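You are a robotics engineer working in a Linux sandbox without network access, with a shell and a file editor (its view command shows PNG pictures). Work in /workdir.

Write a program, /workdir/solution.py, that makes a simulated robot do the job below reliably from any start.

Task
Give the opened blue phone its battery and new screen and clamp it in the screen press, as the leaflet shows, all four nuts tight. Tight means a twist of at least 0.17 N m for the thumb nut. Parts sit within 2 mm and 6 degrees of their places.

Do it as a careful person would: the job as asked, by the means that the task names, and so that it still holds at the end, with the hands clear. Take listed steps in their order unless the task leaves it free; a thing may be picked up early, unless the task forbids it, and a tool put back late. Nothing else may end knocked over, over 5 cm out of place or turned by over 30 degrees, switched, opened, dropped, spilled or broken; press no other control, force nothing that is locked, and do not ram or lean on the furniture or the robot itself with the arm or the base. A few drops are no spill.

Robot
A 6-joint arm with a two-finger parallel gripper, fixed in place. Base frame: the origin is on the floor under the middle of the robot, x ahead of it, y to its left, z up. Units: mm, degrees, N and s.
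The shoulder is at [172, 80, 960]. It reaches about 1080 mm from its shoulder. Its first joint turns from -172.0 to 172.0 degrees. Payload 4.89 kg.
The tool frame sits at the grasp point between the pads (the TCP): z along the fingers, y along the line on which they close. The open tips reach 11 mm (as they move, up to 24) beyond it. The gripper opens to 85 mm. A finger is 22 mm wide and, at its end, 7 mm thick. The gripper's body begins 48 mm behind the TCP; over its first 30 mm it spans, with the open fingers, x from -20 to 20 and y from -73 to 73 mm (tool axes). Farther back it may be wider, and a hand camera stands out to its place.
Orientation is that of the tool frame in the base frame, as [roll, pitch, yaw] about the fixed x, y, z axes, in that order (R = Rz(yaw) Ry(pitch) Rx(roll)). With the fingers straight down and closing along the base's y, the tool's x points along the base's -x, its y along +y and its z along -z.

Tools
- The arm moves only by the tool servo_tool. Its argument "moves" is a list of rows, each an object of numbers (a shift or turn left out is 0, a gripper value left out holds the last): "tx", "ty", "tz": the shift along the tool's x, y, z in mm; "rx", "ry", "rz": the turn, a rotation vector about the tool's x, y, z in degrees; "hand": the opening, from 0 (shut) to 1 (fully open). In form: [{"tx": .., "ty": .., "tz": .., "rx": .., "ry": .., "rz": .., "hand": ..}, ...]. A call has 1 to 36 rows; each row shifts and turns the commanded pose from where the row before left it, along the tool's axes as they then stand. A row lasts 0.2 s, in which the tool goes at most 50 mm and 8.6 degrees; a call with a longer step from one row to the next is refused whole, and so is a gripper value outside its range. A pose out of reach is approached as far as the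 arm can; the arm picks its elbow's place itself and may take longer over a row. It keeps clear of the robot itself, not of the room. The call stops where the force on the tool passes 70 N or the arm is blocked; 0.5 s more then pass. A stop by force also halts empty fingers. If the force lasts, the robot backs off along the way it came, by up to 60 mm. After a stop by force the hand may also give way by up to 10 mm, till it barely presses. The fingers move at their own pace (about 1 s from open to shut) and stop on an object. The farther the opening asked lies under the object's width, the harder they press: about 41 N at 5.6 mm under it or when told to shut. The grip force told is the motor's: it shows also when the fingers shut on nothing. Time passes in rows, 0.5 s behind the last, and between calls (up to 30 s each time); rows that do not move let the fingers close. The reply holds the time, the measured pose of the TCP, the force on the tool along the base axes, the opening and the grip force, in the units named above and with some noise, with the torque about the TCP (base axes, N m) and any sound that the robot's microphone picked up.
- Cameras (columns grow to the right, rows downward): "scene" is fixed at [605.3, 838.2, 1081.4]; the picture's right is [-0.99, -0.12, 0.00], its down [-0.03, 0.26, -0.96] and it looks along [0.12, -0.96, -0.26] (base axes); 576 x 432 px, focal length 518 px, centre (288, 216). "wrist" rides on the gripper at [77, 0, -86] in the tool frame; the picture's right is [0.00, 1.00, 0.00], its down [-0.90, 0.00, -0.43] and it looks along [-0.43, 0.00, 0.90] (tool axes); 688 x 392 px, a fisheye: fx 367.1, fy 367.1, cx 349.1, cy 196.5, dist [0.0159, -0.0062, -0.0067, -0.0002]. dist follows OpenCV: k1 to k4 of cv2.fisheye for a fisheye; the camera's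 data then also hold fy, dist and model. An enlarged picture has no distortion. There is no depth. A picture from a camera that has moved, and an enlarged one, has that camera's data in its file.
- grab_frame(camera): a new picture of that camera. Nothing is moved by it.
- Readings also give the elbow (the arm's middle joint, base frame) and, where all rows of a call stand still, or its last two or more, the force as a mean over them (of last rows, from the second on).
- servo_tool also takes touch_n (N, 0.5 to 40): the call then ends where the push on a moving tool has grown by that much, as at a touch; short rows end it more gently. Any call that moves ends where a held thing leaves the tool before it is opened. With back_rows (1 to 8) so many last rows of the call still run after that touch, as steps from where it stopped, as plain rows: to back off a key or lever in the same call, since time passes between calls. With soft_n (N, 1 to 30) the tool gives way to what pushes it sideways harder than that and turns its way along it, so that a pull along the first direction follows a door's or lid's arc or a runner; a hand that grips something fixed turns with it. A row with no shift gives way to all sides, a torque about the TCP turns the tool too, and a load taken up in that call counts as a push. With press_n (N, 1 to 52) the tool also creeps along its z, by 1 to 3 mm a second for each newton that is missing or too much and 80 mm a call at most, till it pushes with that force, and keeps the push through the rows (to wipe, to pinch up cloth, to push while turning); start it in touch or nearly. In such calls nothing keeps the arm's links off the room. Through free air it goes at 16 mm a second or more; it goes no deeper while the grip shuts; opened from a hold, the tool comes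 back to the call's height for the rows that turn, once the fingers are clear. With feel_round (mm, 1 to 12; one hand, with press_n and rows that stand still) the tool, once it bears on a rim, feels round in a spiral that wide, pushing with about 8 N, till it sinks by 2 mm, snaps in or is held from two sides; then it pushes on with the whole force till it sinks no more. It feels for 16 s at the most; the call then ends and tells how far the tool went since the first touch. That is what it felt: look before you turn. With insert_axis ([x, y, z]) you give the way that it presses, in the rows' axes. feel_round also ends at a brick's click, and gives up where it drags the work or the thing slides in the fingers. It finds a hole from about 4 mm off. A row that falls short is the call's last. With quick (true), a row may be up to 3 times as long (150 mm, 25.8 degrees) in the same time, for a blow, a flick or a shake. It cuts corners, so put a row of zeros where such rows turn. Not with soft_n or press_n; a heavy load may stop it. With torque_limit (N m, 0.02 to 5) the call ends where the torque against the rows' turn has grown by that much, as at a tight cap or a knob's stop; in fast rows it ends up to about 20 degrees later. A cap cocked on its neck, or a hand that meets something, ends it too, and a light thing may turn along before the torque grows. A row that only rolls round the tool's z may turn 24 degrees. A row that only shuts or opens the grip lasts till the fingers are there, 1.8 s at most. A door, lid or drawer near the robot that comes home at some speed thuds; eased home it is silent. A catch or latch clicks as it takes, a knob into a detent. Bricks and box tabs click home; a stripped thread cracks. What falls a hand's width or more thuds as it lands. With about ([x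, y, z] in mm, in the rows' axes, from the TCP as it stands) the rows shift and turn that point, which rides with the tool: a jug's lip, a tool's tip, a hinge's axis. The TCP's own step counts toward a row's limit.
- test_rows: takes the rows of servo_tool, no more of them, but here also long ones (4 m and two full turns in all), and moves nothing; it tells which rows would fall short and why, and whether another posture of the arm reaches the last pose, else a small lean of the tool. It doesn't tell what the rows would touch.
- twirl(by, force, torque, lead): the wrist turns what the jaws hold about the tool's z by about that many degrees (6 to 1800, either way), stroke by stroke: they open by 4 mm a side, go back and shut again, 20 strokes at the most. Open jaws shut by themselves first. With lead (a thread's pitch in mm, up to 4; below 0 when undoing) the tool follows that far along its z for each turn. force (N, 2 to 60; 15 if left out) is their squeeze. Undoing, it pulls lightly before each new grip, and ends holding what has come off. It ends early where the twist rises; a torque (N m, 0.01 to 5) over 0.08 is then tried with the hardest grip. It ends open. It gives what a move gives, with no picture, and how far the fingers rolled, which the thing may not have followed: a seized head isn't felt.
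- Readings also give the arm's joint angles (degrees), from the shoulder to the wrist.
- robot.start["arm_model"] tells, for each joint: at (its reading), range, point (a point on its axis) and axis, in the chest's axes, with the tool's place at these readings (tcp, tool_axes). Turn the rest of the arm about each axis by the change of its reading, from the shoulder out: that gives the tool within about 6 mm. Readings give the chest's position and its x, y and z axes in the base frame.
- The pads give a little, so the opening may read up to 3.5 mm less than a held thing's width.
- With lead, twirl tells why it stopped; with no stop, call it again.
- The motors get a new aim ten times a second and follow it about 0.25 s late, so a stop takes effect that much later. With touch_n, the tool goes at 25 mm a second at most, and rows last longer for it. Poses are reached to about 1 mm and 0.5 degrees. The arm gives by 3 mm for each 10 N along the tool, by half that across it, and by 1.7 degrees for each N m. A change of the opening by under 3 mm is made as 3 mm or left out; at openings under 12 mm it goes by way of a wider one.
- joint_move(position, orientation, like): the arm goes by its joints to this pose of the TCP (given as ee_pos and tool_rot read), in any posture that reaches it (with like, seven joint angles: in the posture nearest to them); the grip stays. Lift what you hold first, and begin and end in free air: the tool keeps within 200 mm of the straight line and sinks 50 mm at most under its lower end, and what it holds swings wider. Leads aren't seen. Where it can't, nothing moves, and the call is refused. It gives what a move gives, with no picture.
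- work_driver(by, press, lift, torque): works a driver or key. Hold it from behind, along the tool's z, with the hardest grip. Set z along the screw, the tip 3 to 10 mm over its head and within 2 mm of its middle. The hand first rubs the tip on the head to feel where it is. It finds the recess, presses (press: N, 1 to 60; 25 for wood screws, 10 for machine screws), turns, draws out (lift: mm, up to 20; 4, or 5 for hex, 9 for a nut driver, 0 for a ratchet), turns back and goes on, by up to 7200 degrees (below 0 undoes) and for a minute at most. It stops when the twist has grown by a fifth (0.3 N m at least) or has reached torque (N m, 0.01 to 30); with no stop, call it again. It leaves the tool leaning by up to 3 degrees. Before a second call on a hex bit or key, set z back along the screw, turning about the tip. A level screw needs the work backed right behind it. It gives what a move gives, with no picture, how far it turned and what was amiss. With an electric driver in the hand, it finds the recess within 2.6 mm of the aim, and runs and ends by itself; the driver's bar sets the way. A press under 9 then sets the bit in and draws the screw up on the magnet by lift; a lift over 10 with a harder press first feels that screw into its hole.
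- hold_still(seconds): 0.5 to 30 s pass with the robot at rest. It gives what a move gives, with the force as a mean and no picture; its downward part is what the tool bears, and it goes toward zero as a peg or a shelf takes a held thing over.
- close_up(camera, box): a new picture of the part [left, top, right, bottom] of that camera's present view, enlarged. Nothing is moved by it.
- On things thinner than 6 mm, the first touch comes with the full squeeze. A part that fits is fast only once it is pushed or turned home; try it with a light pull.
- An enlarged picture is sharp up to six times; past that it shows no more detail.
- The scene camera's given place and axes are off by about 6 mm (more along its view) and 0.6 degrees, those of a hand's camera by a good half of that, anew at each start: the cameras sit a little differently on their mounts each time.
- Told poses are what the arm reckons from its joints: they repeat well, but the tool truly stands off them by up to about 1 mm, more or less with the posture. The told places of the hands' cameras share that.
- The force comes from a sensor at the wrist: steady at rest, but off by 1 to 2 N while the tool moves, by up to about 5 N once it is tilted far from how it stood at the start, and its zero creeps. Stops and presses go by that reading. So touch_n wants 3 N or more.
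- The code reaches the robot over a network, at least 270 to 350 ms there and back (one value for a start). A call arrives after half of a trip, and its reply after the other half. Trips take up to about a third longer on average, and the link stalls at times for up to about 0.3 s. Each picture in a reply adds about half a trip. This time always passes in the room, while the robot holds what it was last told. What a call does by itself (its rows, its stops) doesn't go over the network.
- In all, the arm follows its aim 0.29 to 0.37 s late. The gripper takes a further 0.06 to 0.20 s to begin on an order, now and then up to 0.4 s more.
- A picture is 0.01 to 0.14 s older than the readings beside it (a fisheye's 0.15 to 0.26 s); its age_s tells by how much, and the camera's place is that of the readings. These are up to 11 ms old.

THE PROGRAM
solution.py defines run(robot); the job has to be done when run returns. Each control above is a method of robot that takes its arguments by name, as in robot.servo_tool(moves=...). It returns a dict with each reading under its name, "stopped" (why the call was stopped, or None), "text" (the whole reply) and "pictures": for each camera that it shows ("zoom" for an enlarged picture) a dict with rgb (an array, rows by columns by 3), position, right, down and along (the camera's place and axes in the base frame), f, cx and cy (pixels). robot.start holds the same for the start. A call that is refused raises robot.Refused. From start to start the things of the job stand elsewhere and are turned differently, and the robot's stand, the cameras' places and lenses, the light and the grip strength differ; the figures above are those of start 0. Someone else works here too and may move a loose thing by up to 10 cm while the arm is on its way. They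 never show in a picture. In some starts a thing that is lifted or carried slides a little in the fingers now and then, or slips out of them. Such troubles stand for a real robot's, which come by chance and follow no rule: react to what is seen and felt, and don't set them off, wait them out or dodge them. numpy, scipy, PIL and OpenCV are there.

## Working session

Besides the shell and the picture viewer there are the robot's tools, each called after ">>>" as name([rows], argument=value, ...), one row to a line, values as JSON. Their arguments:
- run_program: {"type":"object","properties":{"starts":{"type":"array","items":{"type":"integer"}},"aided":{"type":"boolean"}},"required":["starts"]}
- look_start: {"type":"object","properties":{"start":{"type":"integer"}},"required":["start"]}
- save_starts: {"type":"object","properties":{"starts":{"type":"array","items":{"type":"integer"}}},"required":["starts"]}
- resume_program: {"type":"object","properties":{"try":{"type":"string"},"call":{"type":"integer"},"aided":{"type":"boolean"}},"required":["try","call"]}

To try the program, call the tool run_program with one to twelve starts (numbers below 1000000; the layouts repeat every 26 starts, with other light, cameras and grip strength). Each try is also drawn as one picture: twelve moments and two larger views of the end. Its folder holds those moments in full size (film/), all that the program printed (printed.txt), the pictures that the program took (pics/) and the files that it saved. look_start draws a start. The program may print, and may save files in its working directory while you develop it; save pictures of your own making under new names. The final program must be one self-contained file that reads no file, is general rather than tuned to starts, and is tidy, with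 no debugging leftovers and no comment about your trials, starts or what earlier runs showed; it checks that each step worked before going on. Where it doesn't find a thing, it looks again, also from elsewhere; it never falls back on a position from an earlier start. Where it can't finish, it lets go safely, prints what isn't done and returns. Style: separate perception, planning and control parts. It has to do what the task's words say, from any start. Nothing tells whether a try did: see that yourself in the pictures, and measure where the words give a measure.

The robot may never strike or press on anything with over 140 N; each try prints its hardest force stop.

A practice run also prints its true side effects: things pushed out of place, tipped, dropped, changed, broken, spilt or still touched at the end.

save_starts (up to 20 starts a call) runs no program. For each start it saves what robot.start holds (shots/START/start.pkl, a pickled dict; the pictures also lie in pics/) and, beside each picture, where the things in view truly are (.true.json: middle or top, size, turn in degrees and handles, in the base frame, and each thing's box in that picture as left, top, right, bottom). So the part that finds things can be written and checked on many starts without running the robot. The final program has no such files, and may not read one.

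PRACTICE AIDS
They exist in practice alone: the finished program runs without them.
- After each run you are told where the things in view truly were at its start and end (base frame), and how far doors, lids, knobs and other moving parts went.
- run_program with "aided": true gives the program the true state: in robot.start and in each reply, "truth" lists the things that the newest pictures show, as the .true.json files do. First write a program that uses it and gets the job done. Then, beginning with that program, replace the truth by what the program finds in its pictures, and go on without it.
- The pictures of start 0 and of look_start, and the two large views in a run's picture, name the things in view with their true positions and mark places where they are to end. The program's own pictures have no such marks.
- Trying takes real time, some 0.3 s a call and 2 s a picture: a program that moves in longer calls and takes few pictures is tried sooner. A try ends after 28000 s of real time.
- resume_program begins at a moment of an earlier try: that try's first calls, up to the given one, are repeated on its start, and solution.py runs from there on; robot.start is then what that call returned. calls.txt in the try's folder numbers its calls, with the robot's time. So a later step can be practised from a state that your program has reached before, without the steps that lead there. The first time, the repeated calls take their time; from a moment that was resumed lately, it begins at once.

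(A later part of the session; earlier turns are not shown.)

```bash
cd /workdir && ls && wc -l src/*.py && cat build.sh && cat src/7b_job.py
```

```text
__pycache__
build.sh
dev
pics
runs
shots
solution.py
src
src_v24
src_v28
start0
   162 src/1_geometry.py
   232 src/2_catalogue.py
   203 src/3_perception.py
    89 src/4a_search.py
   156 src/4b_stereo.py
   360 src/5a_planning.py
   202 src/5b_rescue.py
   137 src/6_control.py
   233 src/7a_lookout.py
   484 src/7b_job.py
  2258 total
#!/bin/bash
# usage: build.sh [extra dev files...]   (none: the clean program)
cd /workdir
if [ $# = 0 ]; then cat src/[0-9]*.py | grep -vE '^\s+log\(' > solution.py; else cat src/[0-9]*.py > solution.py; fi
for f in "$@"; do cat dev/$f.py >> solution.py; done
python -m py_compile solution.py && wc -l solution.py


class Hands:
    """Takes, carries and sets down the parts, and turns the nuts."""

    def __init__(self, arm, lookout):
        self.arm, self.reach, self.lookout, self.eye = arm, arm.reach, lookout, lookout.eye
        self.held = None        # the thing in the fingers, and its grasp

    @property
    def scene(self):
        return self.lookout.scene

    def held_solid(self, margin=0.0):
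        thing, grasp = self.held
        return thing.kind.solid.grown(margin).at(self.arm.pose @ grasp.tool.inv())

    def clear_height(self, goal):
        """The height of the TCP at which the hand, and what it holds, pass over everything on the way to the goal."""
        hanging = max(25.0, *(pose.p[2] - whole_hand(pose, FULL_OPENING).bottom for pose in (self.arm.aim, goal)))
        if not self.held:
            return self.scene.top() + 10 + hanging
        offsets = self.held_solid().corners() - self.arm.pose.p
        lowest = np.linalg.norm(offsets, axis=1).max() if self.held[1].awkward else -offsets[:, 2].min()
        return self.scene.top(self.held[0]) + 10 + max(hanging, lowest)

    def go_over(self, pose, opening=None, rise=0.0):
        """Travel to above the pose, high enough to clear everything."""
        height = self.clear_height(pose)
        self.arm.travel(pose.raised(max(rise, height - pose.p[2])), height, opening)

    def back_off(self, rise=0.0):
        aim = self.arm.aim
        self.arm.travel(aim.raised(max(rise, self.clear_height(aim) - aim.p[2])), 0)

    def step_back(self):
        self.back_off(45)
        self.arm.jaws(FULL_OPENING)

    def ease_to(self, pose, force=8):
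        """Go warily to a pose in what should be free air; returns whether something was met."""
        return self.arm.follow(self.arm.route([pose], 5.0), touch_n=force) is not None

    def shut_on(self, thing, grasp):
        kind = thing.kind
        if self.arm.grip(grasp.width, 5.6 if kind.thin else 8 if kind.soft else FULL_OPENING):
            self.held, thing.steady = (thing, grasp), False
        log("gripped", self.arm.opening, self.arm.squeeze, self.arm.force)
        return self.held is not None

    def let_go(self, slack):
        self.arm.jaws(self.held[1].width + slack)
        self.held = None

    # ---- parts that lie level ------------------------------------------------------

    def pick(self, thing, grasp):
        kind, arm = thing.kind, self.arm

        def at_part():
            return grasp.arrival(thing.pose)

        self.go_over(at_part(), grasp.opening, grasp.bite + 12)
        if self.ease_to(at_part().raised(grasp.bite + 10)):
            raise Trouble(f"the hand met something over the {kind.name}")
        view = self.eye.look(thing.solid.grown(4).corners())
        pose, quality = self.lookout.see(thing, view, (2, 2, 0.3, 0, 0, 1.5), (2.5, 2.5, 0, 0, 0, 1.5))
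        if quality < SEEN:
            raise Trouble(f"the {kind.name} is no longer under the hand")
        thing.pose = pose
        # A thin part that has left its perch is only taken well if the fingertips feel what it lies on.
        sounding = kind.thin and abs(pose.p[2] - self.scene.mat - kind.perch - kind.height) > 3
        if arm.feel_along([at_part().raised(grasp.bite + 2.5), at_part().raised(-5 * sounding)], 6):
            rise = arm.pose.p[2] - at_part().p[2]
            log("met", rise)
            if rise > min(3.0, grasp.bite - 1):
                raise Trouble(f"the fingers met something beside the {kind.name}")
            thing.pose = pose.raised(rise + min(1.2, kind.height - grasp.bite))
        arm.settle(at_part(), (1, 1, 0.3 if grasp.bite < 4 else 0.7), 1)
        off = at_part().inv() @ arm.pose
        if not self.shut_on(thing, grasp):
            raise Trouble(f"the {kind.name} is not between the fingers")
        grasp.tool = grasp.tool @ Pose(off.p * [1, 0, 1], turn(turn_of(off.R) * [0, 1, 0]))

    def setting_down(self, goal):
        """The hand's pose that puts the held part at the goal; upright if it has swung too far in the fingers."""
        thing, grasp = self.held
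        end = goal @ grasp.tool
        if can_deliver(self.scene, self.reach, thing, end, grasp.width, -1.0):
            return end
        return self.reach.within(hand_pose(end.p, spin_and_lean(end)[0]))

    def set_down(self, end, rest):
        """Lower the held part until it bears and let it go; returns whether it bore where it should."""
        thing, _ = self.held
        if not self.ease_to(end.raised(8), 6):
            self.arm.feel_along([end.raised(-12)], 6)
        log("set down", end.inv() @ self.arm.pose, self.arm.force)
        in_place = self.arm.pose.p[2] < end.p[2] + 4
        if not in_place:
            self.scene.taken += thing.kind.solid.at(rest)
        thing.pose = rest
        self.let_go(8)
        return in_place

    def park(self, goal):
        """Set the held part down on the mat."""
        thing, grasp = self.held
        self.go_over(self.setting_down(goal))
        with suppress(Trouble):
            self.lookout.see_held(self.eye.look(self.held_solid(8).corners()), thing, grasp)
        thing.steady = self.set_down(self.setting_down(goal), goal)

    def put_away(self):
        """Set the held part down, as it hangs, at the nearest free place."""
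        (thing, grasp), scene = self.held, self.scene
        thing.pose, grasp.awkward = self.arm.pose @ grasp.tool.inv(), True
        lowered = Pose(UP * (scene.mat - thing.solid.bottom))
        for goal, _ in parking_places(scene, self.reach, thing):
            shift = Pose.flat(*goal.p[:2], 0, goal.yaw - thing.pose.yaw) @ lowered.moved(-thing.pose.p * [1, 1, 0])
            end = shift @ self.arm.pose
            if arm_fits(scene, self.reach, end) and hand_clearance(end, grasp.width + 8, scene.solids(thing)) > 3:
                break
        else:
            shift = lowered
        end = shift @ self.arm.pose
        self.go_over(end)
        self.set_down(end, shift @ thing.pose)
        self.back_off()

    def line_up(self, step, target):
        """Bring the held part to just over what guides it into its seat, correcting by sight on the way down."""
        thing, grasp = self.held
        arm = self.arm
        rises = [step.lead_in + 5, step.lead_in + 2] if step.ledge is None else [step.lead_in + 3, 3.5, 0]
        self.go_over(target())
        for rise in rises:
            view = self.eye.look(np.r_[self.scene.base.solid.corners(), self.held_solid(8).corners()])
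            self.lookout.see_held(view, thing, grasp)
            self.lookout.see_base(view)
            if not can_deliver(self.scene, self.reach, thing, target(), grasp.width, -1.0):
                raise Trouble(f"the {thing.kind.name} has slid too far in the fingers")
            here = target().raised(max(arm.aim.p[2] - target().p[2], rise + 2))
            if arm.follow(arm.route([here, target().raised(rise)], 5.0), touch_n=8):
                raise Trouble(f"the {thing.kind.name} met something over its seat")
        arm.settle(target().raised(rises[-1]), *(((0.4, 0.4, 1), 0.3) if rises[-1] else ((0.25, 0.25, 0.3), 0.2)))

    def push_home(self, end):
        """Lower the held part until it bears, easing it past a catch; returns whether it got there."""
        for _ in range(3):
            self.arm.feel_along([end.raised(-2)], 7)
            above = self.arm.pose.p[2] - end.p[2]
            if above < 1.3 or above > 8:
                break
            log("caught", end.inv() @ self.arm.pose, self.arm.force)
            pressed = end.raised(above - 2.5)
            self.arm.follow([pressed.moved(1.3 * heading(a)) for a in range(0, 540, 60)] + [pressed], touch_n=18)
            above = self.arm.pose.p[2] - end.p[2]
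        log("down", end.inv() @ self.arm.pose, self.arm.force)
        return above < 1.3

    def place(self, step, goal):
        """Carry the held part to its seat and let it go there; returns whether it went home."""
        thing, grasp = self.held
        turned = self.scene.seat(step).inv() @ goal

        def target():
            return letting_go(self.scene, step, self.scene.seat(step) @ turned @ grasp.tool, grasp.width)

        for _ in range(3):
            self.line_up(step, target)
            if step.ledge is not None or self.push_home(target().raised(THREAD_START if thing.kind is NUT else 0)):
                break
        else:
            self.put_away()
            return False
        thing.pose = self.scene.seat(step) @ turned
        if thing.kind is NUT and length(spin_and_lean(self.arm.aim)[1]) < 1.5:
            self.spin_down(thing, FREE_RUN)
        else:
            self.let_go(3.2 if thing.kind is BATTERY else 5)
        self.step_back()
        return True

    # ---- parts that lie awkwardly --------------------------------------------------

    def draw_out(self):
        """Draw the open fingers back along their length."""
        self.arm.move(self.reach.within(backed(self.arm.aim)))

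    def rescue(self, thing, grasp, end, rest):
        """Take a part however it lies, and let it down on the open mat."""
        arm, at_part = self.arm, grasp.arrival(thing.pose)
        self.scene.tried.append(at_part)
        self.go_over(backed(at_part), grasp.opening, 15)
        if self.ease_to(backed(at_part)):
            raise Trouble(f"the hand met something over the {thing.kind.name}")
        if arm.feel_along([at_part.nudged((0, 0, -grasp.bite - 3, 0, 0, 0)), at_part], 5):
            log("met", at_part.inv() @ arm.pose, arm.force)
            arm.follow([arm.aim.nudged((0, 0, -1.2, 0, 0, 0))])
        else:
            arm.follow([at_part])
        if not self.shut_on(thing, grasp):
            arm.jaws(grasp.opening)
            self.draw_out()
            raise Trouble(f"the {thing.kind.name} is not between the fingers")
        if self.ease_to(arm.aim.raised(20), 15):
            self.let_go(grasp.slack)
            self.draw_out()
            raise Trouble(f"the {thing.kind.name} is caught")
        self.go_over(end)
        self.set_down(end, rest)
        self.draw_out()

    def shove(self, thing, path, outcome):
        """Push a part along with the shut fingertips."""
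        self.scene.tried.append(path[0])
        self.go_over(path[0], 0, 15)
        if self.ease_to(path[0].raised(12)) or self.arm.feel_along(path[:1], 6) and self.arm.pose.p[2] > path[0].p[2] + 2:
            raise Trouble(f"the fingers met something behind the {thing.kind.name}")
        self.arm.feel_along(path[1:], 12)
        thing.pose, thing.steady = outcome, False
        self.back_off()

    def drag(self, thing, path, outcome):
        """Bear lightly on a flat part with the shut fingertips and draw it along."""
        arm = self.arm
        self.scene.tried.append(path[0])
        self.go_over(path[0], 0, 15)
        if self.ease_to(path[0].raised(8)) or not arm.feel_along([path[0].raised(-8)], 4):
            raise Trouble(f"the {thing.kind.name} is not under the fingers")
        arm.follow([arm.aim] * 3 + arm.route([arm.aim.moved(path[1].p - path[0].p)], 5.0), press_n=7)
        arm.aim, thing.pose, thing.steady = arm.pose, outcome, False
        self.back_off()

    # ---- the nuts ------------------------------------------------------------------

    def reach_for_nut(self, nut, roll):
        """Bring the open fingers down round a nut on its stud, the last joint at this angle."""
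        swing = self.reach.solve(hand_pose(nut.pose.p, 0))[0]
        at_nut = hand_pose(nut.pose.p + UP * (tip_reach(NUT.width) - NUT.bite), swing - roll)
        self.arm.travel(at_nut.raised(NUT.bite + 6), at_nut.p[2] + NUT.bite + 6, NUT.width + 9)
        if self.ease_to(at_nut, 10):
            raise Trouble("the fingers met something beside a nut")

    def spin_down(self, nut, travel):
        """Run the nut in the fingers down its thread in long strokes; stops early if it binds."""
        arm, self.held = self.arm, None
        spot = np.r_[nut.pose.p[:2], arm.pose.p[2]]
        left = 360.0 * travel / THREAD_PITCH
        while True:
            stroke = np.clip(165 - self.reach.solve(arm.aim)[2], 0, left)
            spot = spot - UP * THREAD_PITCH * stroke / 360
            bound = arm.roll(stroke, spot, torque_limit=0.12)
            log("stroke", stroke, bound, arm.force, arm.twist, arm.pose.p - spot)
            arm.jaws(NUT.width + 7)
            left -= stroke
            if bound or left < 5:
                return
            arm.aim = Pose(arm.pose.p, arm.aim.R)
            arm.roll(-min(330, 30 * math.ceil(left / 30), 165 + self.reach.solve(arm.aim)[2]), spot)
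            if not arm.grip(NUT.width, 5.6):
                raise Trouble("the nut is no longer on its stud")

    def screw_on(self, nut, height):
        """Run down a nut that sits on its stud, this high above its seat."""
        self.reach_for_nut(nut, -160)
        if self.arm.grip(NUT.width):
            self.push_home(self.arm.aim.raised(min(0.0, THREAD_START - height)))
            self.spin_down(nut, min(height - 0.6, FREE_RUN))
        self.step_back()

    def turn_nut(self, nut, wanted, last_twist, typical):
        """Turn a nut on a little, or more if it lags the typical twist, in shrinking steps; returns twist and angle."""
        arm = self.arm
        self.reach_for_nut(nut, -60)
        unloaded = arm.twist
        if not arm.grip(NUT.width):
            raise Trouble("the nut is no longer on its stud")
        twist = angle = 0.0
        while twist < wanted and angle < 33 + 500 * max(0.0, typical - max(twist, last_twist)):
            step = float(np.clip((wanted - max(twist, last_twist)) / 0.012, 4, 18))
            arm.roll(step, arm.aim.p)
            twist, angle = max(twist, arm.twist - unloaded), angle + step
            log("  turn", step, arm.twist - unloaded, arm.force)
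        log("turned", angle, twist, arm.squeeze)
        arm.jaws(NUT.width + 9)
        return twist, angle

    def tighten(self):
        """Go round the nuts crosswise, so that the bars stay level, until all stay tight; returns their twists."""
        nuts = [thing for thing in self.scene.fitted if thing.kind is NUT]
        twists, tight_laps = np.zeros(len(nuts)), 0
        for lap in range(20):
            # Fingers that slip on the knurl show less than the nut holds, so the margin shrinks in the end.
            wanted = TIGHT + TWIST_MARGIN / (1 + lap // 8)
            self.lookout.see_press()
            twists, angles = np.array([self.turn_nut(nut, wanted, twist, min(wanted, np.median(twists)))
                                       for nut, twist in zip(nuts, twists)]).T
            tight_laps = tight_laps + 1 if twists.min() >= wanted else 0
            if tight_laps >= (2 if angles.max() < 9 else 3):
                break
        return list(twists)


class Job:
    """Works through the leaflet, and recovers from mishaps."""

    def __init__(self, robot):
        self.arm = Arm(robot)
        self.reach = self.arm.reach
        self.lookout = Lookout(self.arm)
        self.hands = Hands(self.arm, self.lookout)
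        self.done = []              # the parts that are in, in the leaflet's order
        self.failures = Counter()   # for each means, how often it has failed on the part in work
        self.misfits = 0            # how often the part in work has reached its seat without going in
        self.last_seen = None       # where the part in work was last

    @property
    def scene(self):
        return self.lookout.scene

    def tick_off(self, thing):
        thing.fitted = True
        self.done.append(thing)
        self.failures, self.misfits, self.scene.tried = Counter(), 0, []

    # ---- the means to get a part in; each returns whether it had a plan ------------

    def fit_in(self, thing, step):
        if way := self.misfits < 2 and plan_fitting(self.scene, self.reach, thing, step):
            log("plan fit", step.kind.name, spin_and_lean(way[0].tool), way[0].tool.p, way[0].slack, way[0].aside)
            self.hands.pick(thing, way[0])
            self.failures.clear()
            if self.hands.place(step, way[1]) and self.lookout.is_seated(thing, step):
                self.tick_off(thing)
            else:
                self.misfits += 1
        return way

    def bring_near(self, thing, step):
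        if way := plan_parking(self.scene, self.reach, thing, step):
            log("plan park", step.kind.name, spin_and_lean(way[0].tool), way[0].tool.p, way[0].slack, way[0].aside, way[1])
            self.hands.pick(thing, way[0])
            self.hands.park(way[1])
            self.failures.clear()
        return way

    def hook(self, thing, step):
        if way := plan_hooking(self.scene, self.reach, thing):
            log("plan hook", way[0][0], spin_and_lean(way[0][0]), way[1])
            self.hands.shove(thing, *way)
            self.lookout.take_stock(step.kind, thing.middle)
        return way

    def rescue(self, thing, step):
        if way := plan_rescue(self.scene, self.reach, thing):
            log("plan rescue", step.kind.name, "w", way[0].width, "bite", way[0].bite, "slack", way[0].slack, spin_and_lean(way[0].arrival(thing.pose)), spin_and_lean(way[1]), way[2], round(way[2].tilt))
            self.hands.rescue(thing, *way)
            self.failures.clear()
        return way

    def drag(self, thing, step):
        if way := plan_sliding(self.scene, self.reach, thing, dragging_starts):
            log("plan drag", step.kind.name, way[0])
            self.hands.drag(thing, *way)
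            self.lookout.take_stock(step.kind, thing.middle)
        return way

    def shove(self, thing, step):
        if way := plan_sliding(self.scene, self.reach, thing, shoving_starts):
            log("plan shove", step.kind.name, way[0])
            self.hands.shove(thing, *way)
            self.lookout.take_stock(step.kind, thing.middle)
        return way

    # ---- the steps -----------------------------------------------------------------

    def finish_in_place(self, thing, step):
        """Deal with a part that lies at its seat already; returns whether it is in."""
        if length((self.scene.seat(step).p - thing.pose.p)[:2]) > 4 or thing.pose.tilt > 12:
            return False
        view = self.lookout.see_press()
        off = self.scene.seat(step).inv() @ thing.pose
        log("in place?", off)
        if thing.kind is NUT and length(off.p[:2]) < 2.5 and 2 < off.p[2] < THREAD_START + 2.5:
            thing.pose = self.scene.seat(step).raised(off.p[2])
            self.hands.screw_on(thing, off.p[2])
            if not self.lookout.is_seated(thing, step):
                raise Trouble("the nut does not run down its stud")
            return True
        return self.lookout.settle_seat(view, thing, step)

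    def try_step(self, step):
        """One move towards getting a part in: by the first means that has a plan and has not failed too often."""
        scene = self.scene
        if not scene.loose(step.kind):
            raise Trouble(f"no {step.kind.name} was found")
        thing = min(scene.loose(step.kind), key=lambda t: (t.score <= LIKELY, t.steady, not scene.on_press(t),
                                                           self.reach.polar(t.pose.p)[0]))
        if self.misfits >= 2 and not scene.on_press(thing):
            self.misfits = 0
            if self.done:       # the part beneath may be out of place
                self.done.pop().fitted = False
            return
        self.last_seen = thing.middle
        self.lookout.inspect(thing)
        self.last_seen = thing.middle
        if self.finish_in_place(thing, step):
            return self.tick_off(thing)
        choice = [self.fit_in, self.bring_near, self.hook] * thing.pose.level + [self.rescue, self.drag, self.shove]
        for means in sorted(choice, key=lambda means: self.failures[means] // 2):
            self.failures[means] += 1
            if means(thing, step):
                return
            self.failures[means] -= 1
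        raise Trouble(f"there is no way to take the {step.kind.name}")

    def free_hand(self):
        """After a mishap: raise the hand and set down what it still holds."""
        hands, arm = self.hands, self.arm
        if hands.held and not arm.holding:
            self.scene.things.remove(hands.held[0])
            self.last_seen, hands.held = arm.pose.p, None
        if not hands.held:
            arm.jaws(arm.opening + 5)
        hands.back_off()
        if hands.held:
            hands.put_away()

    def work(self):
        """Put the parts in and tighten the nuts; returns the least of their twists."""
        attempts, mishap = Counter(), None
        while attempts[len(self.done)] < ATTEMPTS:
            step = LEAFLET[min(len(self.done), len(LEAFLET) - 1)]
            attempts[len(self.done)] += 1 if self.scene.loose(step.kind) or not mishap else 7
            try:
                if mishap:
                    self.free_hand()
                    self.lookout.take_stock(step.kind, self.last_seen)
                    mishap = None
                if len(self.done) == len(LEAFLET):
                    return min(self.hands.tighten())
                self.try_step(step)
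            except MISHAPS as trouble:
                log("TROUBLE", repr(trouble))
                mishap = trouble
        raise mishap or Trouble("no attempt worked")

    def get_ready(self):
        for attempts_left in (2, 1, 0):
            try:
                self.lookout.get_bearings()
                self.last_seen = self.scene.base.pose.p
                return self.lookout.find_parts()
            except MISHAPS:
                log("TROUBLE", repr(sys.exc_info()[1]))
                if not attempts_left:
                    raise

    def withdraw(self):
        """End with empty fingers, clear of the work."""
        for _ in range(3):
            with suppress(*MISHAPS):
                if self.scene:
                    self.free_hand()
                self.arm.travel(self.arm.aim.raised(100), 0)
                return

    def run(self):
        try:
            self.get_ready()
            if self.work() < TIGHT:
                raise Trouble("the fingers slip on a nut before it is tight")
            print("The phone is clamped in the press.")
        except MISHAPS as trouble:
            to_do = [f"putting in the {step.kind.name}" for step in LEAFLET[len(self.done):]] + ["tightening the nuts"]
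            print(f"Stopped because {trouble}. Not done: {', '.join(to_do)}.")
        finally:
            self.withdraw()


def run(robot):
    Job(robot).run()
```

```bash
cd /workdir && cat src/7a_lookout.py && cat src/5b_rescue.py
```

```text
# ======================================================================================
# The job
# ======================================================================================

SEEN = 0.45         # the share of a part's edges that must be found for it to count as seen
POSSIBLE, LIKELY, SURE = 0.4, 0.65, 0.7     # resemblances
ATTEMPTS = 20       # for each step
MISHAPS = Trouble, ValueError, cv2.error     # the last two come from pictures that cannot be made sense of
LOOKOUT = 1080.0    # the height from which the bench is first looked for
BENCH_HEIGHTS = range(690, 830, 22)


class Lookout:
    """Finds the press and the parts, and keeps the scene up to date."""

    def __init__(self, arm):
        self.arm, self.reach, self.eye = arm, arm.reach, Eye(arm)
        self.scene = None
        self.doubts = []        # sightings that a closer look did not bear out
        self.twists = itertools.cycle((0, 20, -20, 10, -10))      # so that a second look differs from the first

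    def look_down(self, radius, azimuth, z, points=None):
        self.arm.travel(hand_pose(self.reach.point(radius, azimuth, z), azimuth), z, FULL_OPENING)
        return self.eye.look(points)

    def find_base(self):
        """The press base, and the view in which it was found."""
        for radius, azimuth in itertools.product((620, 740, 500), (0, -35, 35, -70, 70)):
            view = self.look_down(radius, azimuth, LOOKOUT)
            sightings = [s for z in BENCH_HEIGHTS for s in sightings_of(view, BASE, z, 1, NOTHING, (5, 5, 15, 0, 0, 3))]
            score, pose = max(sightings, key=lambda sighting: sighting[0], default=(0, None))
            log("base", score, pose)
            if score > 0.55:
                return pose, view
        raise Trouble("the press was not found")

    def get_bearings(self):
        """Find the base, look at it from several sides and touch it, to learn where the camera sits on the hand."""
        base, far_view = self.find_base()
        _, azimuth = self.reach.polar(base.p)
        views = []
        for spin, lean, back in ((0, -20, 70), (-110, 0, 20), (110, 0, 20), (0, 0, 0)):
            spot = base.p + UP * 150 - heading(azimuth) * back
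            self.arm.travel(hand_pose(spot, azimuth + spin, (0, lean, 0)), spot[2], FULL_OPENING)
            views.append(self.eye.look(BASE.solid.grown(12).at(base).corners()))
        self.arm.jaws(45)
        fingers = self.eye.look(self.arm.pose(finger_edges(self.arm.opening)[:, :3]), 25)
        base, mount, quality = calibrate(views + [far_view], fingers, *rough_mount(views, base), 5.0)
        log("calibrated", base, quality, mount.p)
        if quality < 0.65:
            raise Trouble("the views of the press do not agree")
        rise = self.feel_surface(base.p, azimuth) - base.p[2]
        log("touched", rise)
        if abs(rise) < 6:
            base, mount, quality = calibrate(views + [far_view], fingers, base.raised(rise), mount.moved(-UP * rise), 0)
            log("calibrated", base, quality, mount.p)
        self.eye.mount, self.scene = mount, Scene(base)

    def feel_surface(self, point, spin):
        """The height at which the shut fingertips meet a surface that is expected at the point."""
        end = self.reach.within(hand_pose(point + UP * tip_reach(0), spin), 8.0)
        self.arm.jaws(0)
        self.arm.move(end.raised(14))
        self.arm.feel_along([end.raised(-8)], 4)
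        log("touch", self.arm.pose.p - end.p, self.arm.force)
        height = tips_of(self.arm.pose, 0)
        self.arm.move(end.raised(110))
        return height

    def see(self, thing, view, sigma, spans=None, kind=None):
        pose, quality = fit(view, kind or thing.kind, thing.pose, self.scene.solids(thing), sigma, spans)
        log("see", thing.kind.name, pose, quality, (thing.pose.inv() @ pose))
        return pose, quality

    def see_base(self, view):
        for span, needed in ((3, 0.55), (14, SEEN)):
            pose, quality = self.see(self.scene.base, view, (2, 2, 0.2, 0, 0, 1), (span, span, 0, 0, 0, span / 2))
            if quality >= needed:
                return self.scene.move_base(pose)
        raise Trouble("the base is not where it was")

    def see_held(self, view, thing, grasp):
        """Measure how the part sits in the fingers; it may be askew, or have slid or swung between the pads."""
        kind, expected = thing.kind.squeezed(view.opening), view.tool @ grasp.tool.inv()
        closing = np.abs(grasp.tool.R[:, 1]) > 0.7
        steady = np.r_[np.where(closing, 0.3, [2, 2, 0.3]), np.where(closing, 1, 0.3)], None
        askew = steady[0] + [0, 0, 0, 0, 0, 2], np.r_[np.where(closing, 1, [4, 4, 0]), 0, 0, 5 + abs(grasp.skew)]
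        slid = (np.r_[np.where(closing, 0.3, 3), np.where(closing, 5, 0.3)],
                np.r_[np.where(closing, 0, [12, 12, 6]), np.where(closing, 10, 0)])
        pose, quality = expected, -1.0
        for swing, freedom in ((0, steady), (0, askew), (0, slid), (-18, slid), (18, slid)):
            if quality < (0.6 if swing else 0.8) * kind.clarity:
                thing.pose = expected.nudged(np.r_[0, 0, 0, closing * swing])
                trial = self.see(thing, view, *freedom, kind)
                if trial[1] > quality + (0.15 if swing else 0.08):
                    pose, quality = trial
        thing.pose, grasp.tool = pose, pose.inv() @ view.tool
        if quality < 0.3:
            raise Trouble(f"it is unclear how the {kind.name} sits in the fingers")

    def hover_over(self, point, points=None):
        radius, azimuth = self.reach.polar(point)
        z = max(self.scene.top() + 35, point[2] + 105 + 0.8 * max(0.0, radius - 900))
        return self.look_down(radius + 10, azimuth, z, points)

    def see_press(self):
        view = self.hover_over(self.scene.base.pose.p, self.scene.base.solid.corners())
        self.see_base(view)
        return view

    def views_of(self, point, radius, spins):
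        """Enlarged views from several sides of a point's surroundings, the hand staying over the work area."""
        scene, spot = self.scene, np.r_[point[:2], max(self.scene.mat + 160, self.scene.top() + 35)]
        while scene.inside(spot) < -30:
            spot[:2] += 0.05 * (scene.base.pose.p - spot)[:2]
        azimuth = self.reach.polar(spot)[1] + next(self.twists)
        for spin in spins:
            self.arm.travel(hand_pose(spot, azimuth + spin), spot[2], FULL_OPENING)
            yield self.eye.look(ring(radius, 0)[:, :3] + point)

    def locate(self, kind, point, radius, thing=None):
        """Sightings, the surest first, of a part that lies anyhow near the point; more views are taken in doubt."""
        scene, views = self.scene, []
        point = np.r_[point[:2], scene.mat + 20]
        others = scene.solids(thing, *(other for other in scene.things if other.score <= SURE))
        for spins, trust in (((110, 0, -110), 0.12), ((-135, -55, 55), 0.2)):
            views += self.views_of(point, min(135, radius + length(kind.halves) + 10), spins)
            sightings = Stereo(views, kind, point, scene.mat, others).sightings(radius, thing and thing.pose)
            log("located", kind.name, point, radius, [(round(float(s), 2), p, round(p.tilt)) for s, p in sightings[:2]])
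            if not LIKELY - 0.1 < sightings[0][0] + trust <= SURE:
                break
        return [(score + trust, kind, pose) for score, pose in sightings]

    def confirm(self, thing):
        """Look from close by whether a part still stands as it did, and measure its place."""
        kind = thing.kind
        view = self.hover_over(thing.pose.p, thing.solid.grown(14).corners())
        others = sum((other.solid for other in self.scene.fitted), NOTHING)
        pose, quality = self.see(thing, view, (3, 3, 0.3, 0, 0, 3), (10, 10, 0, 0, 0, 8))
        if kind is SCREEN:
            turned = fit(view, kind, pose @ Pose.flat(0, 0, 0, 180), others)
            pose, quality = max((pose, quality), turned, key=lambda option: option[1])
        free, free_quality = fit(view, kind, pose, others, (3, 3, 5, 6, 6, 3))
        log("free", pose.inv() @ free, free_quality, resemblance(view, kind, pose, quality, others))
        if quality >= 0.8 * kind.clarity and abs(free.p[2] - pose.p[2]) < 2.7 and free_quality < quality + 0.12:
            thing.pose = pose
            return True
        return False

    def inspect(self, thing):
        """Measure how a loose part lies; from several sides, unless it stands as it was laid out."""
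        if thing.steady and self.confirm(thing):
            return
        siblings = [other for other in self.scene.things if other is not thing and other.score > SURE]
        for radius in (110,) if thing.steady else (35, 110):
            found = sort_out(self.locate(thing.kind, thing.middle, radius, thing), {thing.kind: 1}, siblings)
            if found and found[0][0] > SURE:
                thing.steady = False
                thing.score, _, thing.pose = found[0]
                return
        self.doubts.append((thing.kind, thing.middle))
        self.scene.things.remove(thing)
        raise Trouble(f"the {thing.kind.name} is not where it was")

    def survey(self, wide=False):
        """Sightings from high above of the parts that have yet to go in, as far as they stand upright on the mat."""
        scene = self.scene
        radius, azimuth = self.reach.polar(scene.base.pose.p)
        far = float(np.clip(radius - 80, 660, 740))
        places = ([(far, 36), (far + 50, 8), (far + 50, -12), (far, -40), (480, -25), (480, 20)] if wide else
                  [(far, 18), (far, -2), (far, -22), (590, -15), (590, 15)])
        views = [self.look_down(radius, azimuth + swing, scene.mat + 320) for radius, swing in places]
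        score, base = max((s for view in views for s in sightings_of(view, BASE, scene.base.pose.p[2], 1, NOTHING)),
                          key=lambda sighting: sighting[0], default=(0, None))
        if score > 0.6 and length(base.p - scene.base.pose.p) > 6:
            scene.move_base(base)
        fitted = sum((thing.solid for thing in scene.fitted), NOTHING)
        return [(score, kind, pose) for view in views for kind, count in scene.wanted().items()
                for score, pose in sightings_of(view, kind, scene.mat + kind.perch + kind.height, count + 2, fitted)]

    def find_parts(self):
        """Find the parts as they are laid out, and look from more places while some are in doubt."""
        scene, sightings = self.scene, []
        for wide in (False, True):
            sightings += self.survey(wide)
            found = sort_out(sightings, scene.wanted(), scene.fitted)
            log("stock", [(k.name, round(float(s), 2), p.p.round()) for s, k, p in found])
            if sum(score > SURE for score, _, _ in found) == len(LEAFLET):
                break
        scene.lay_out([Thing(kind, pose, score=score, steady=True) for score, kind, pose in found if score > 0.5])

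    def searches(self, kind, last_seen):
        """Lists of sightings from ever more places."""
        yield self.survey()
        yield self.locate(kind, last_seen, 110)
        for thing in self.scene.loose(kind):
            if thing.score <= SURE and length((thing.middle - last_seen)[:2]) > 90:
                yield self.locate(kind, thing.middle, 110)
        yield self.survey(wide=True)
        for point in search_grid(self.scene, last_seen):
            yield self.locate(kind, point, 110)

    def take_stock(self, kind, last_seen):
        """Find the loose parts anew, and keep looking from elsewhere while one of this kind is missing."""
        scene, wanted = self.scene, self.scene.wanted()
        sightings = [(LIKELY, thing.kind, thing.pose) for thing in scene.things if not thing.fitted]
        for search in self.searches(kind, last_seen):
            for score, k, pose in search:
                score -= 0.15 * sum(k is doubted and length(pose(k.centre) - p) < 15 for doubted, p in self.doubts)
                if score > POSSIBLE and scene.inside(pose.p) > -130:
                    sightings.append((score, k, pose))
            scene.restock([Thing(k, pose, score=score) for score, k, pose in sort_out(sightings, wanted, scene.fitted)])
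            log("stock", [(t.kind.name, round(float(t.score), 2), t.pose.p.round()) for t in scene.things if not t.fitted])
            if sum(thing.score > SURE for thing in scene.loose(kind)) == wanted[kind]:
                return

    def settle_seat(self, view, thing, step):
        """Whether a part's measured pose is that of its seat; if so, measure it finely as lying flat there."""
        if not self.scene.sits(step, thing.pose):
            return False
        thing.pose = self.scene.nearest_seat(step, thing.pose)
        thing.pose, _ = self.see(thing, view, (1, 1, 0, 0, 0, 1))
        return True

    def is_seated(self, thing, step):
        """Look whether a part that has just been let go sits in its place."""
        view = self.eye.look(self.scene.base.solid.corners())
        self.see_base(view)
        thing.pose = self.scene.nearest_seat(step, thing.pose)
        thing.pose, quality = self.see(thing, view, (1, 1, 1.5, 1, 1, 1))
        log("placed", thing.kind.name, self.scene.nearest_seat(step, thing.pose).inv() @ thing.pose, quality)
        return quality >= 0.75 * thing.kind.clarity and self.settle_seat(view, thing, step)


# ---- parts that have fallen --------------------------------------------------------------

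FACES = np.r_[np.eye(3), -np.eye(3)]
WRIST_HEIGHT = 135.0    # how high the middles of the wrist housings stay over the mat


def closing_lines(kind):
    """The ways in which the pads can lie against a part: its axes, one of them, and its half sizes along them."""
    if kind.period:
        return [(np.eye(3), axis, kind.halves) for axis in range(3) if kind.halves[axis] < 36]
    rim = np.array([kind.width / 2, 2, -kind.centre[2]])
    return [(turn([0, 0, angle]), 0, rim) for angle in range(0, 180, 10)]


def awkward_grasps(kind, pose):
    """The ways to take a part that lies anyhow, each with the axes of the part that it goes by."""
    up = pose.R[2]
    for axes, axis, halves in closing_lines(kind):
        slope = math.degrees(math.asin(np.clip(abs(axes[:, axis] @ up), 0, 1)))
        if slope > 46:
            continue
        face = np.array(list(itertools.product(*(np.linspace(-h, h, 2 + int(2 * h)) if k != axis else [0]
                                                 for k, h in enumerate(halves))))) @ axes.T
        width, patch = 2 * halves[axis], 4 * np.prod(halves) / halves[axis] / len(face)
        for side, lean in itertools.product((1, -1), range(-40, 57, 8)):
            y = side * axes[:, axis]
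            x = np.cross(up, y) / length(np.cross(up, y))
            R = np.column_stack([x, y, np.cross(x, y)]) @ turn([0, lean, 0])
            across, _, deep = (face @ R).T
            for offset in (0, -4, 4, -8, 8, -16, 16, -28, 28, -40, 40, -50, 50):
                under = deep[np.abs(across - offset) < 9]
                for bite in (16, 10, 7.5, 5.5, 4, 2.8, 2) if abs(offset) < across.max() - 3 else ():
                    hold = patch * (under < under.min() + bite).sum()
                    cost = (abs(lean) + slope + abs(offset)) / 4 + 60 / bite + 300 / (hold + 10) + 30 * (width < 9)
                    tcp = kind.centre + R @ [offset, 0, under.min() + bite - tip_reach(width)]
                    yield Grasp(Pose(tcp, R), width, bite, cost, awkward=True), axes


def releases(kind, grasp, axes):
    """For each face on which the part could be let down: the cost, the hand's lean, and the part's up direction."""
    for up, limits in itertools.product(FACES @ axes.T, ((45, 59), (36, 45))):
        turns_left = 1 - up[2] if kind.thin or not kind.reversible else 1 - abs(up[2])
        lean = np.clip(lean_for(-up @ grasp.tool.R), [-limits[0], -38, 0], [*limits, 0])
        reached = grasp.tool.R @ hand_pose(UP, 0, lean).R[2]
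        ratios = np.abs(reached @ axes) / kind.halves
        stands = np.abs(up @ axes) @ kind.halves < 16 and reached @ up > 0
        risk = np.sort(ratios)[1] / max(np.abs(up @ axes) @ ratios, 1e-6)     # from 1 on it tips to another face
        if stands and risk < (0.85 if kind.period else 0.65) and length(lean) < 60:
            yield 100 * turns_left + 70 * risk ** 2 + length(lean) / 4, lean, up


def letting_down(kind, grasp, lean, up):
    """Over a point of the mat: the hand's pose for letting go, the part's pose afterwards, and how far it falls."""
    hand = hand_pose((0, 0, 0), 0, lean)
    part = hand @ grasp.tool.inv()
    rest = Pose(R=turn(lean_for(part.R @ up)) @ part.R)
    lowest = kind.solid.at(part).bottom
    floor = min(lowest, whole_hand(hand, grasp.width + 8).bottom - 1)
    return (hand.moved(-part(kind.centre) * [1, 1, 0] - UP * floor),
            rest.moved(-rest(kind.centre) * [1, 1, 0] - UP * kind.solid.at(rest).bottom), lowest - floor)


def arm_fits(scene, reach, tool):
    """Whether the arm reaches a leaning pose with its wrist high enough, and not out over the neighbouring benches."""
    _, centre, forearm = reach.joints(tool)
    beyond = -cv2.pointPolygonTest(scene.airspace(reach), (float(centre[0]), float(centre[1])), True)
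    return (min(centre[2], forearm[2]) > scene.mat + WRIST_HEIGHT and beyond < max(30.0, -scene.inside(tool.p))
            and reach.allows(tool, 6.0) and reach.allows(backed(tool).raised(30)))


def repetition(scene, tool):
    """The cost of reaching for a part in a way that has failed before."""
    return sum(60 * math.exp(-(length(off.p) / 15) ** 2 - (length(turn_of(off.R)) / 20) ** 2)
               for off in (tool.inv() @ earlier for earlier in scene.tried))


def plan_release(scene, reach, thing, hand, rest, opening, spots):
    """The first of the spots with room for letting the part down: the hand's pose there and the part's; or None."""
    obstacles = scene.solids(thing)
    for spot in spots:
        outward = heading(reach.polar(spot)[1])
        places = [Pose.flat(*spot, spin) for spin in range(0, 360, 30)]
        # A part that is left on its side is best taken next by a hand that leans towards the robot.
        for place in sorted(places, key=lambda at: abs(reach.solve(at @ hand)[2]) + 300 * (at @ rest).R[:, 2] @ outward):
            if (arm_fits(scene, reach, place @ hand) and has_room(scene, thing, place @ rest)
                    and hand_clearance(place @ hand, opening, obstacles, True) > 4):
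                return place @ hand, place @ rest
    return None


def rescue_options(scene, reach, thing):
    """The best few ways (cost, grasp, hand's pose for letting go, part's pose at rest) to take and turn a part."""
    kind, obstacles = thing.kind, scene.solids(thing)
    options, outcomes = [], {}
    for grasp, axes in awkward_grasps(kind, thing.pose):
        tool = thing.pose @ grasp.tool
        if whole_hand(tool, grasp.width).bottom > scene.mat + 0.3 and arm_fits(scene, reach, tool):
            if (key := grasp.tool.R.tobytes()) not in outcomes:
                outcomes[key] = list(releases(kind, grasp, axes))
            options += [(grasp.cost + repetition(scene, tool) + cost, grasp, *release) for cost, *release in outcomes[key]]
    best, rooms = [], {}
    for cost, grasp, lean, up in sorted(options, key=lambda option: option[0]):
        if len(best) == 20 and cost > best[-1][0]:
            break
        if id(grasp) not in rooms:
            rooms[id(grasp)] = roomiest(grasp, thing.pose, obstacles, True)
        grasp, room = rooms[id(grasp)]
        if room > -0.5 and hand_clearance(grasp.arrival(thing.pose), grasp.opening, thing.solid, True) > 0.5:
            hand, rest, fall = letting_down(kind, grasp, lean, up)
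            pinches_more = whole_hand(thing.pose @ grasp.tool, max(0.0, grasp.width - 4)).gap(obstacles) < 0.3
            cost += 8 * max(0.0, 2.5 - room) ** 2 + 50 * pinches_more + fall ** 2 / 4
            if fall < 9 and hand.p[2] - reach.hand * hand.R[2, 2] > WRIST_HEIGHT:
                best = sorted(best + [(cost, grasp, hand, rest)], key=lambda option: option[0])[:20]
    return best


def plan_rescue(scene, reach, thing):
    """How to bring a part that leans, has toppled or is hemmed in to open mat, as upright as the hand can turn it.

    Returns the grasp, the hand's pose for letting go, and the pose in which the part should come to rest; or None.
    """
    probe, occupied = Boxes.of((-1, 1, -1, 1, 0, 1)), scene.solids(thing) + scene.taken
    rooms = [(probe.at(Pose(spot)).gap(occupied, 70.0), spot) for spot in open_spots(scene, reach, thing.middle)[::2]]
    spots = [spot for room, spot in sorted(rooms, key=lambda option: length(option[1] - thing.middle) / 5 - option[0]
                                           - min(60.0, scene.inside(option[1]))) if room > 30]
    for _, grasp, hand, rest in rescue_options(scene, reach, thing):
        if release := plan_release(scene, reach, thing, hand, rest, grasp.width + 8, spots[:60]):
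            return grasp, *release
    return None


def way_is_free(scene, reach, thing, start, shift, margin):
    """Whether the shut fingertips can come down to this pose, and go on from there past all that is not loose."""
    return (reach.allows(start.raised(25)) and reach.allows(start.moved(shift), 6.0)
            and hand_clearance(start, 0, scene.solids(thing)) > margin
            and all(hand_clearance(start.moved(shift * t), 0, scene.fixed) > margin for t in np.linspace(0, 1, 8)))


def broadside(reach, point, shift):
    """The spin at which the side of the shut fingers faces this way."""
    angle = math.degrees(math.atan2(shift[1], shift[0]))
    return min(angle - 90, angle + 90, key=lambda spin: abs(reach.solve(hand_pose(point, spin))[2]))


def shoving_starts(scene, reach, thing, shift):
    """Poses, each with a cost and as low as can be, from which the shut fingertips can push the part by the shift."""
    way = shift / length(shift)
    across = np.cross(UP, way)
    for aside in np.array([0, -0.5, 0.5]) * ((thing.solid.corners() - thing.middle) @ across).max():
        point = thing.middle + across * aside
        for tips in np.arange(scene.mat + 0.8, thing.solid.corners()[:, 2].max() - 1, 1.5):
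            start = hand_pose((*point[:2], tips + tip_reach(0)), broadside(reach, point, shift))
            while (gap := hand_clearance(start, 0, thing.solid)) < 2:
                start = start.moved(-way * (2.2 - gap))
            if (hand_clearance(start.moved(way * 8), 0, thing.solid) < -1
                    and way_is_free(scene, reach, thing, start, shift, 0.5)):
                yield abs(aside) / 2, start
                break


def dragging_starts(scene, reach, thing, shift):
    """Poses, each with a cost, at which the shut fingertips can bear on a flat part and draw it along by the shift."""
    kind, up = thing.kind, thing.pose.R[2, 2]
    if kind.height > 10 or abs(up) < 0.97:
        return
    for x, y, twist in itertools.product((0, -0.5, 0.5), (0, -0.7, 0.7), (0, 90)):
        point = thing.pose(kind.centre + kind.halves * [x, y, np.sign(up)])
        start = hand_pose(point + UP * tip_reach(0), broadside(reach, point, turn([0, 0, twist]) @ shift))
        if way_is_free(scene, reach, thing, start.raised(-3), shift, 2.5):
            yield length(point - thing.middle) / 8 + 2 * (point - thing.middle)[2], start


def plan_sliding(scene, reach, thing, starts):
    """How the shut fingertips slide a part off what it leans on, or away from its neighbours.

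    Returns their path and the part's pose afterwards; or None.
    """
    others = scene.solids(thing)
    outward = (thing.pose(thing.kind.edges[::3, :3]) - thing.middle) * [1, 1, 0]
    surround = [*thing.middle[:2], scene.mat + 1] + outward * (1 + 10 / (np.linalg.norm(outward, axis=1)[:, None] + 1))
    least = min(0.0, thing.solid.gap(others)) - 1
    options = []
    for angle in range(0, 360, 15):
        jostles = False
        for travel in range(10, 71, 10):
            shift = heading(angle) * travel
            if thing.solid.at(Pose(shift)).gap(scene.fixed) < least:
                break
            jostles |= thing.solid.at(Pose(shift)).gap(others) < least
            crowding = others.hide(surround + shift, thing.middle + 1e4 * UP).mean()
            remote = max(0.0, 30 - scene.inside(thing.middle + shift), reach.polar(thing.middle + shift)[0] - 860)
            options.append((150 * crowding + 40 * jostles + abs(travel - 40) / 4 + remote, shift))
    best = []
    for cost, shift in sorted(options, key=lambda option: option[0]):
        if best and cost > best[0][0]:
            break
        best += [(cost + extra + repetition(scene, start), start, shift)
                 for extra, start in starts(scene, reach, thing, shift)]
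        best.sort(key=lambda option: option[0])
    return next((([start, start.moved(shift)], thing.pose.moved(shift)) for _, start, shift in best), None)
```

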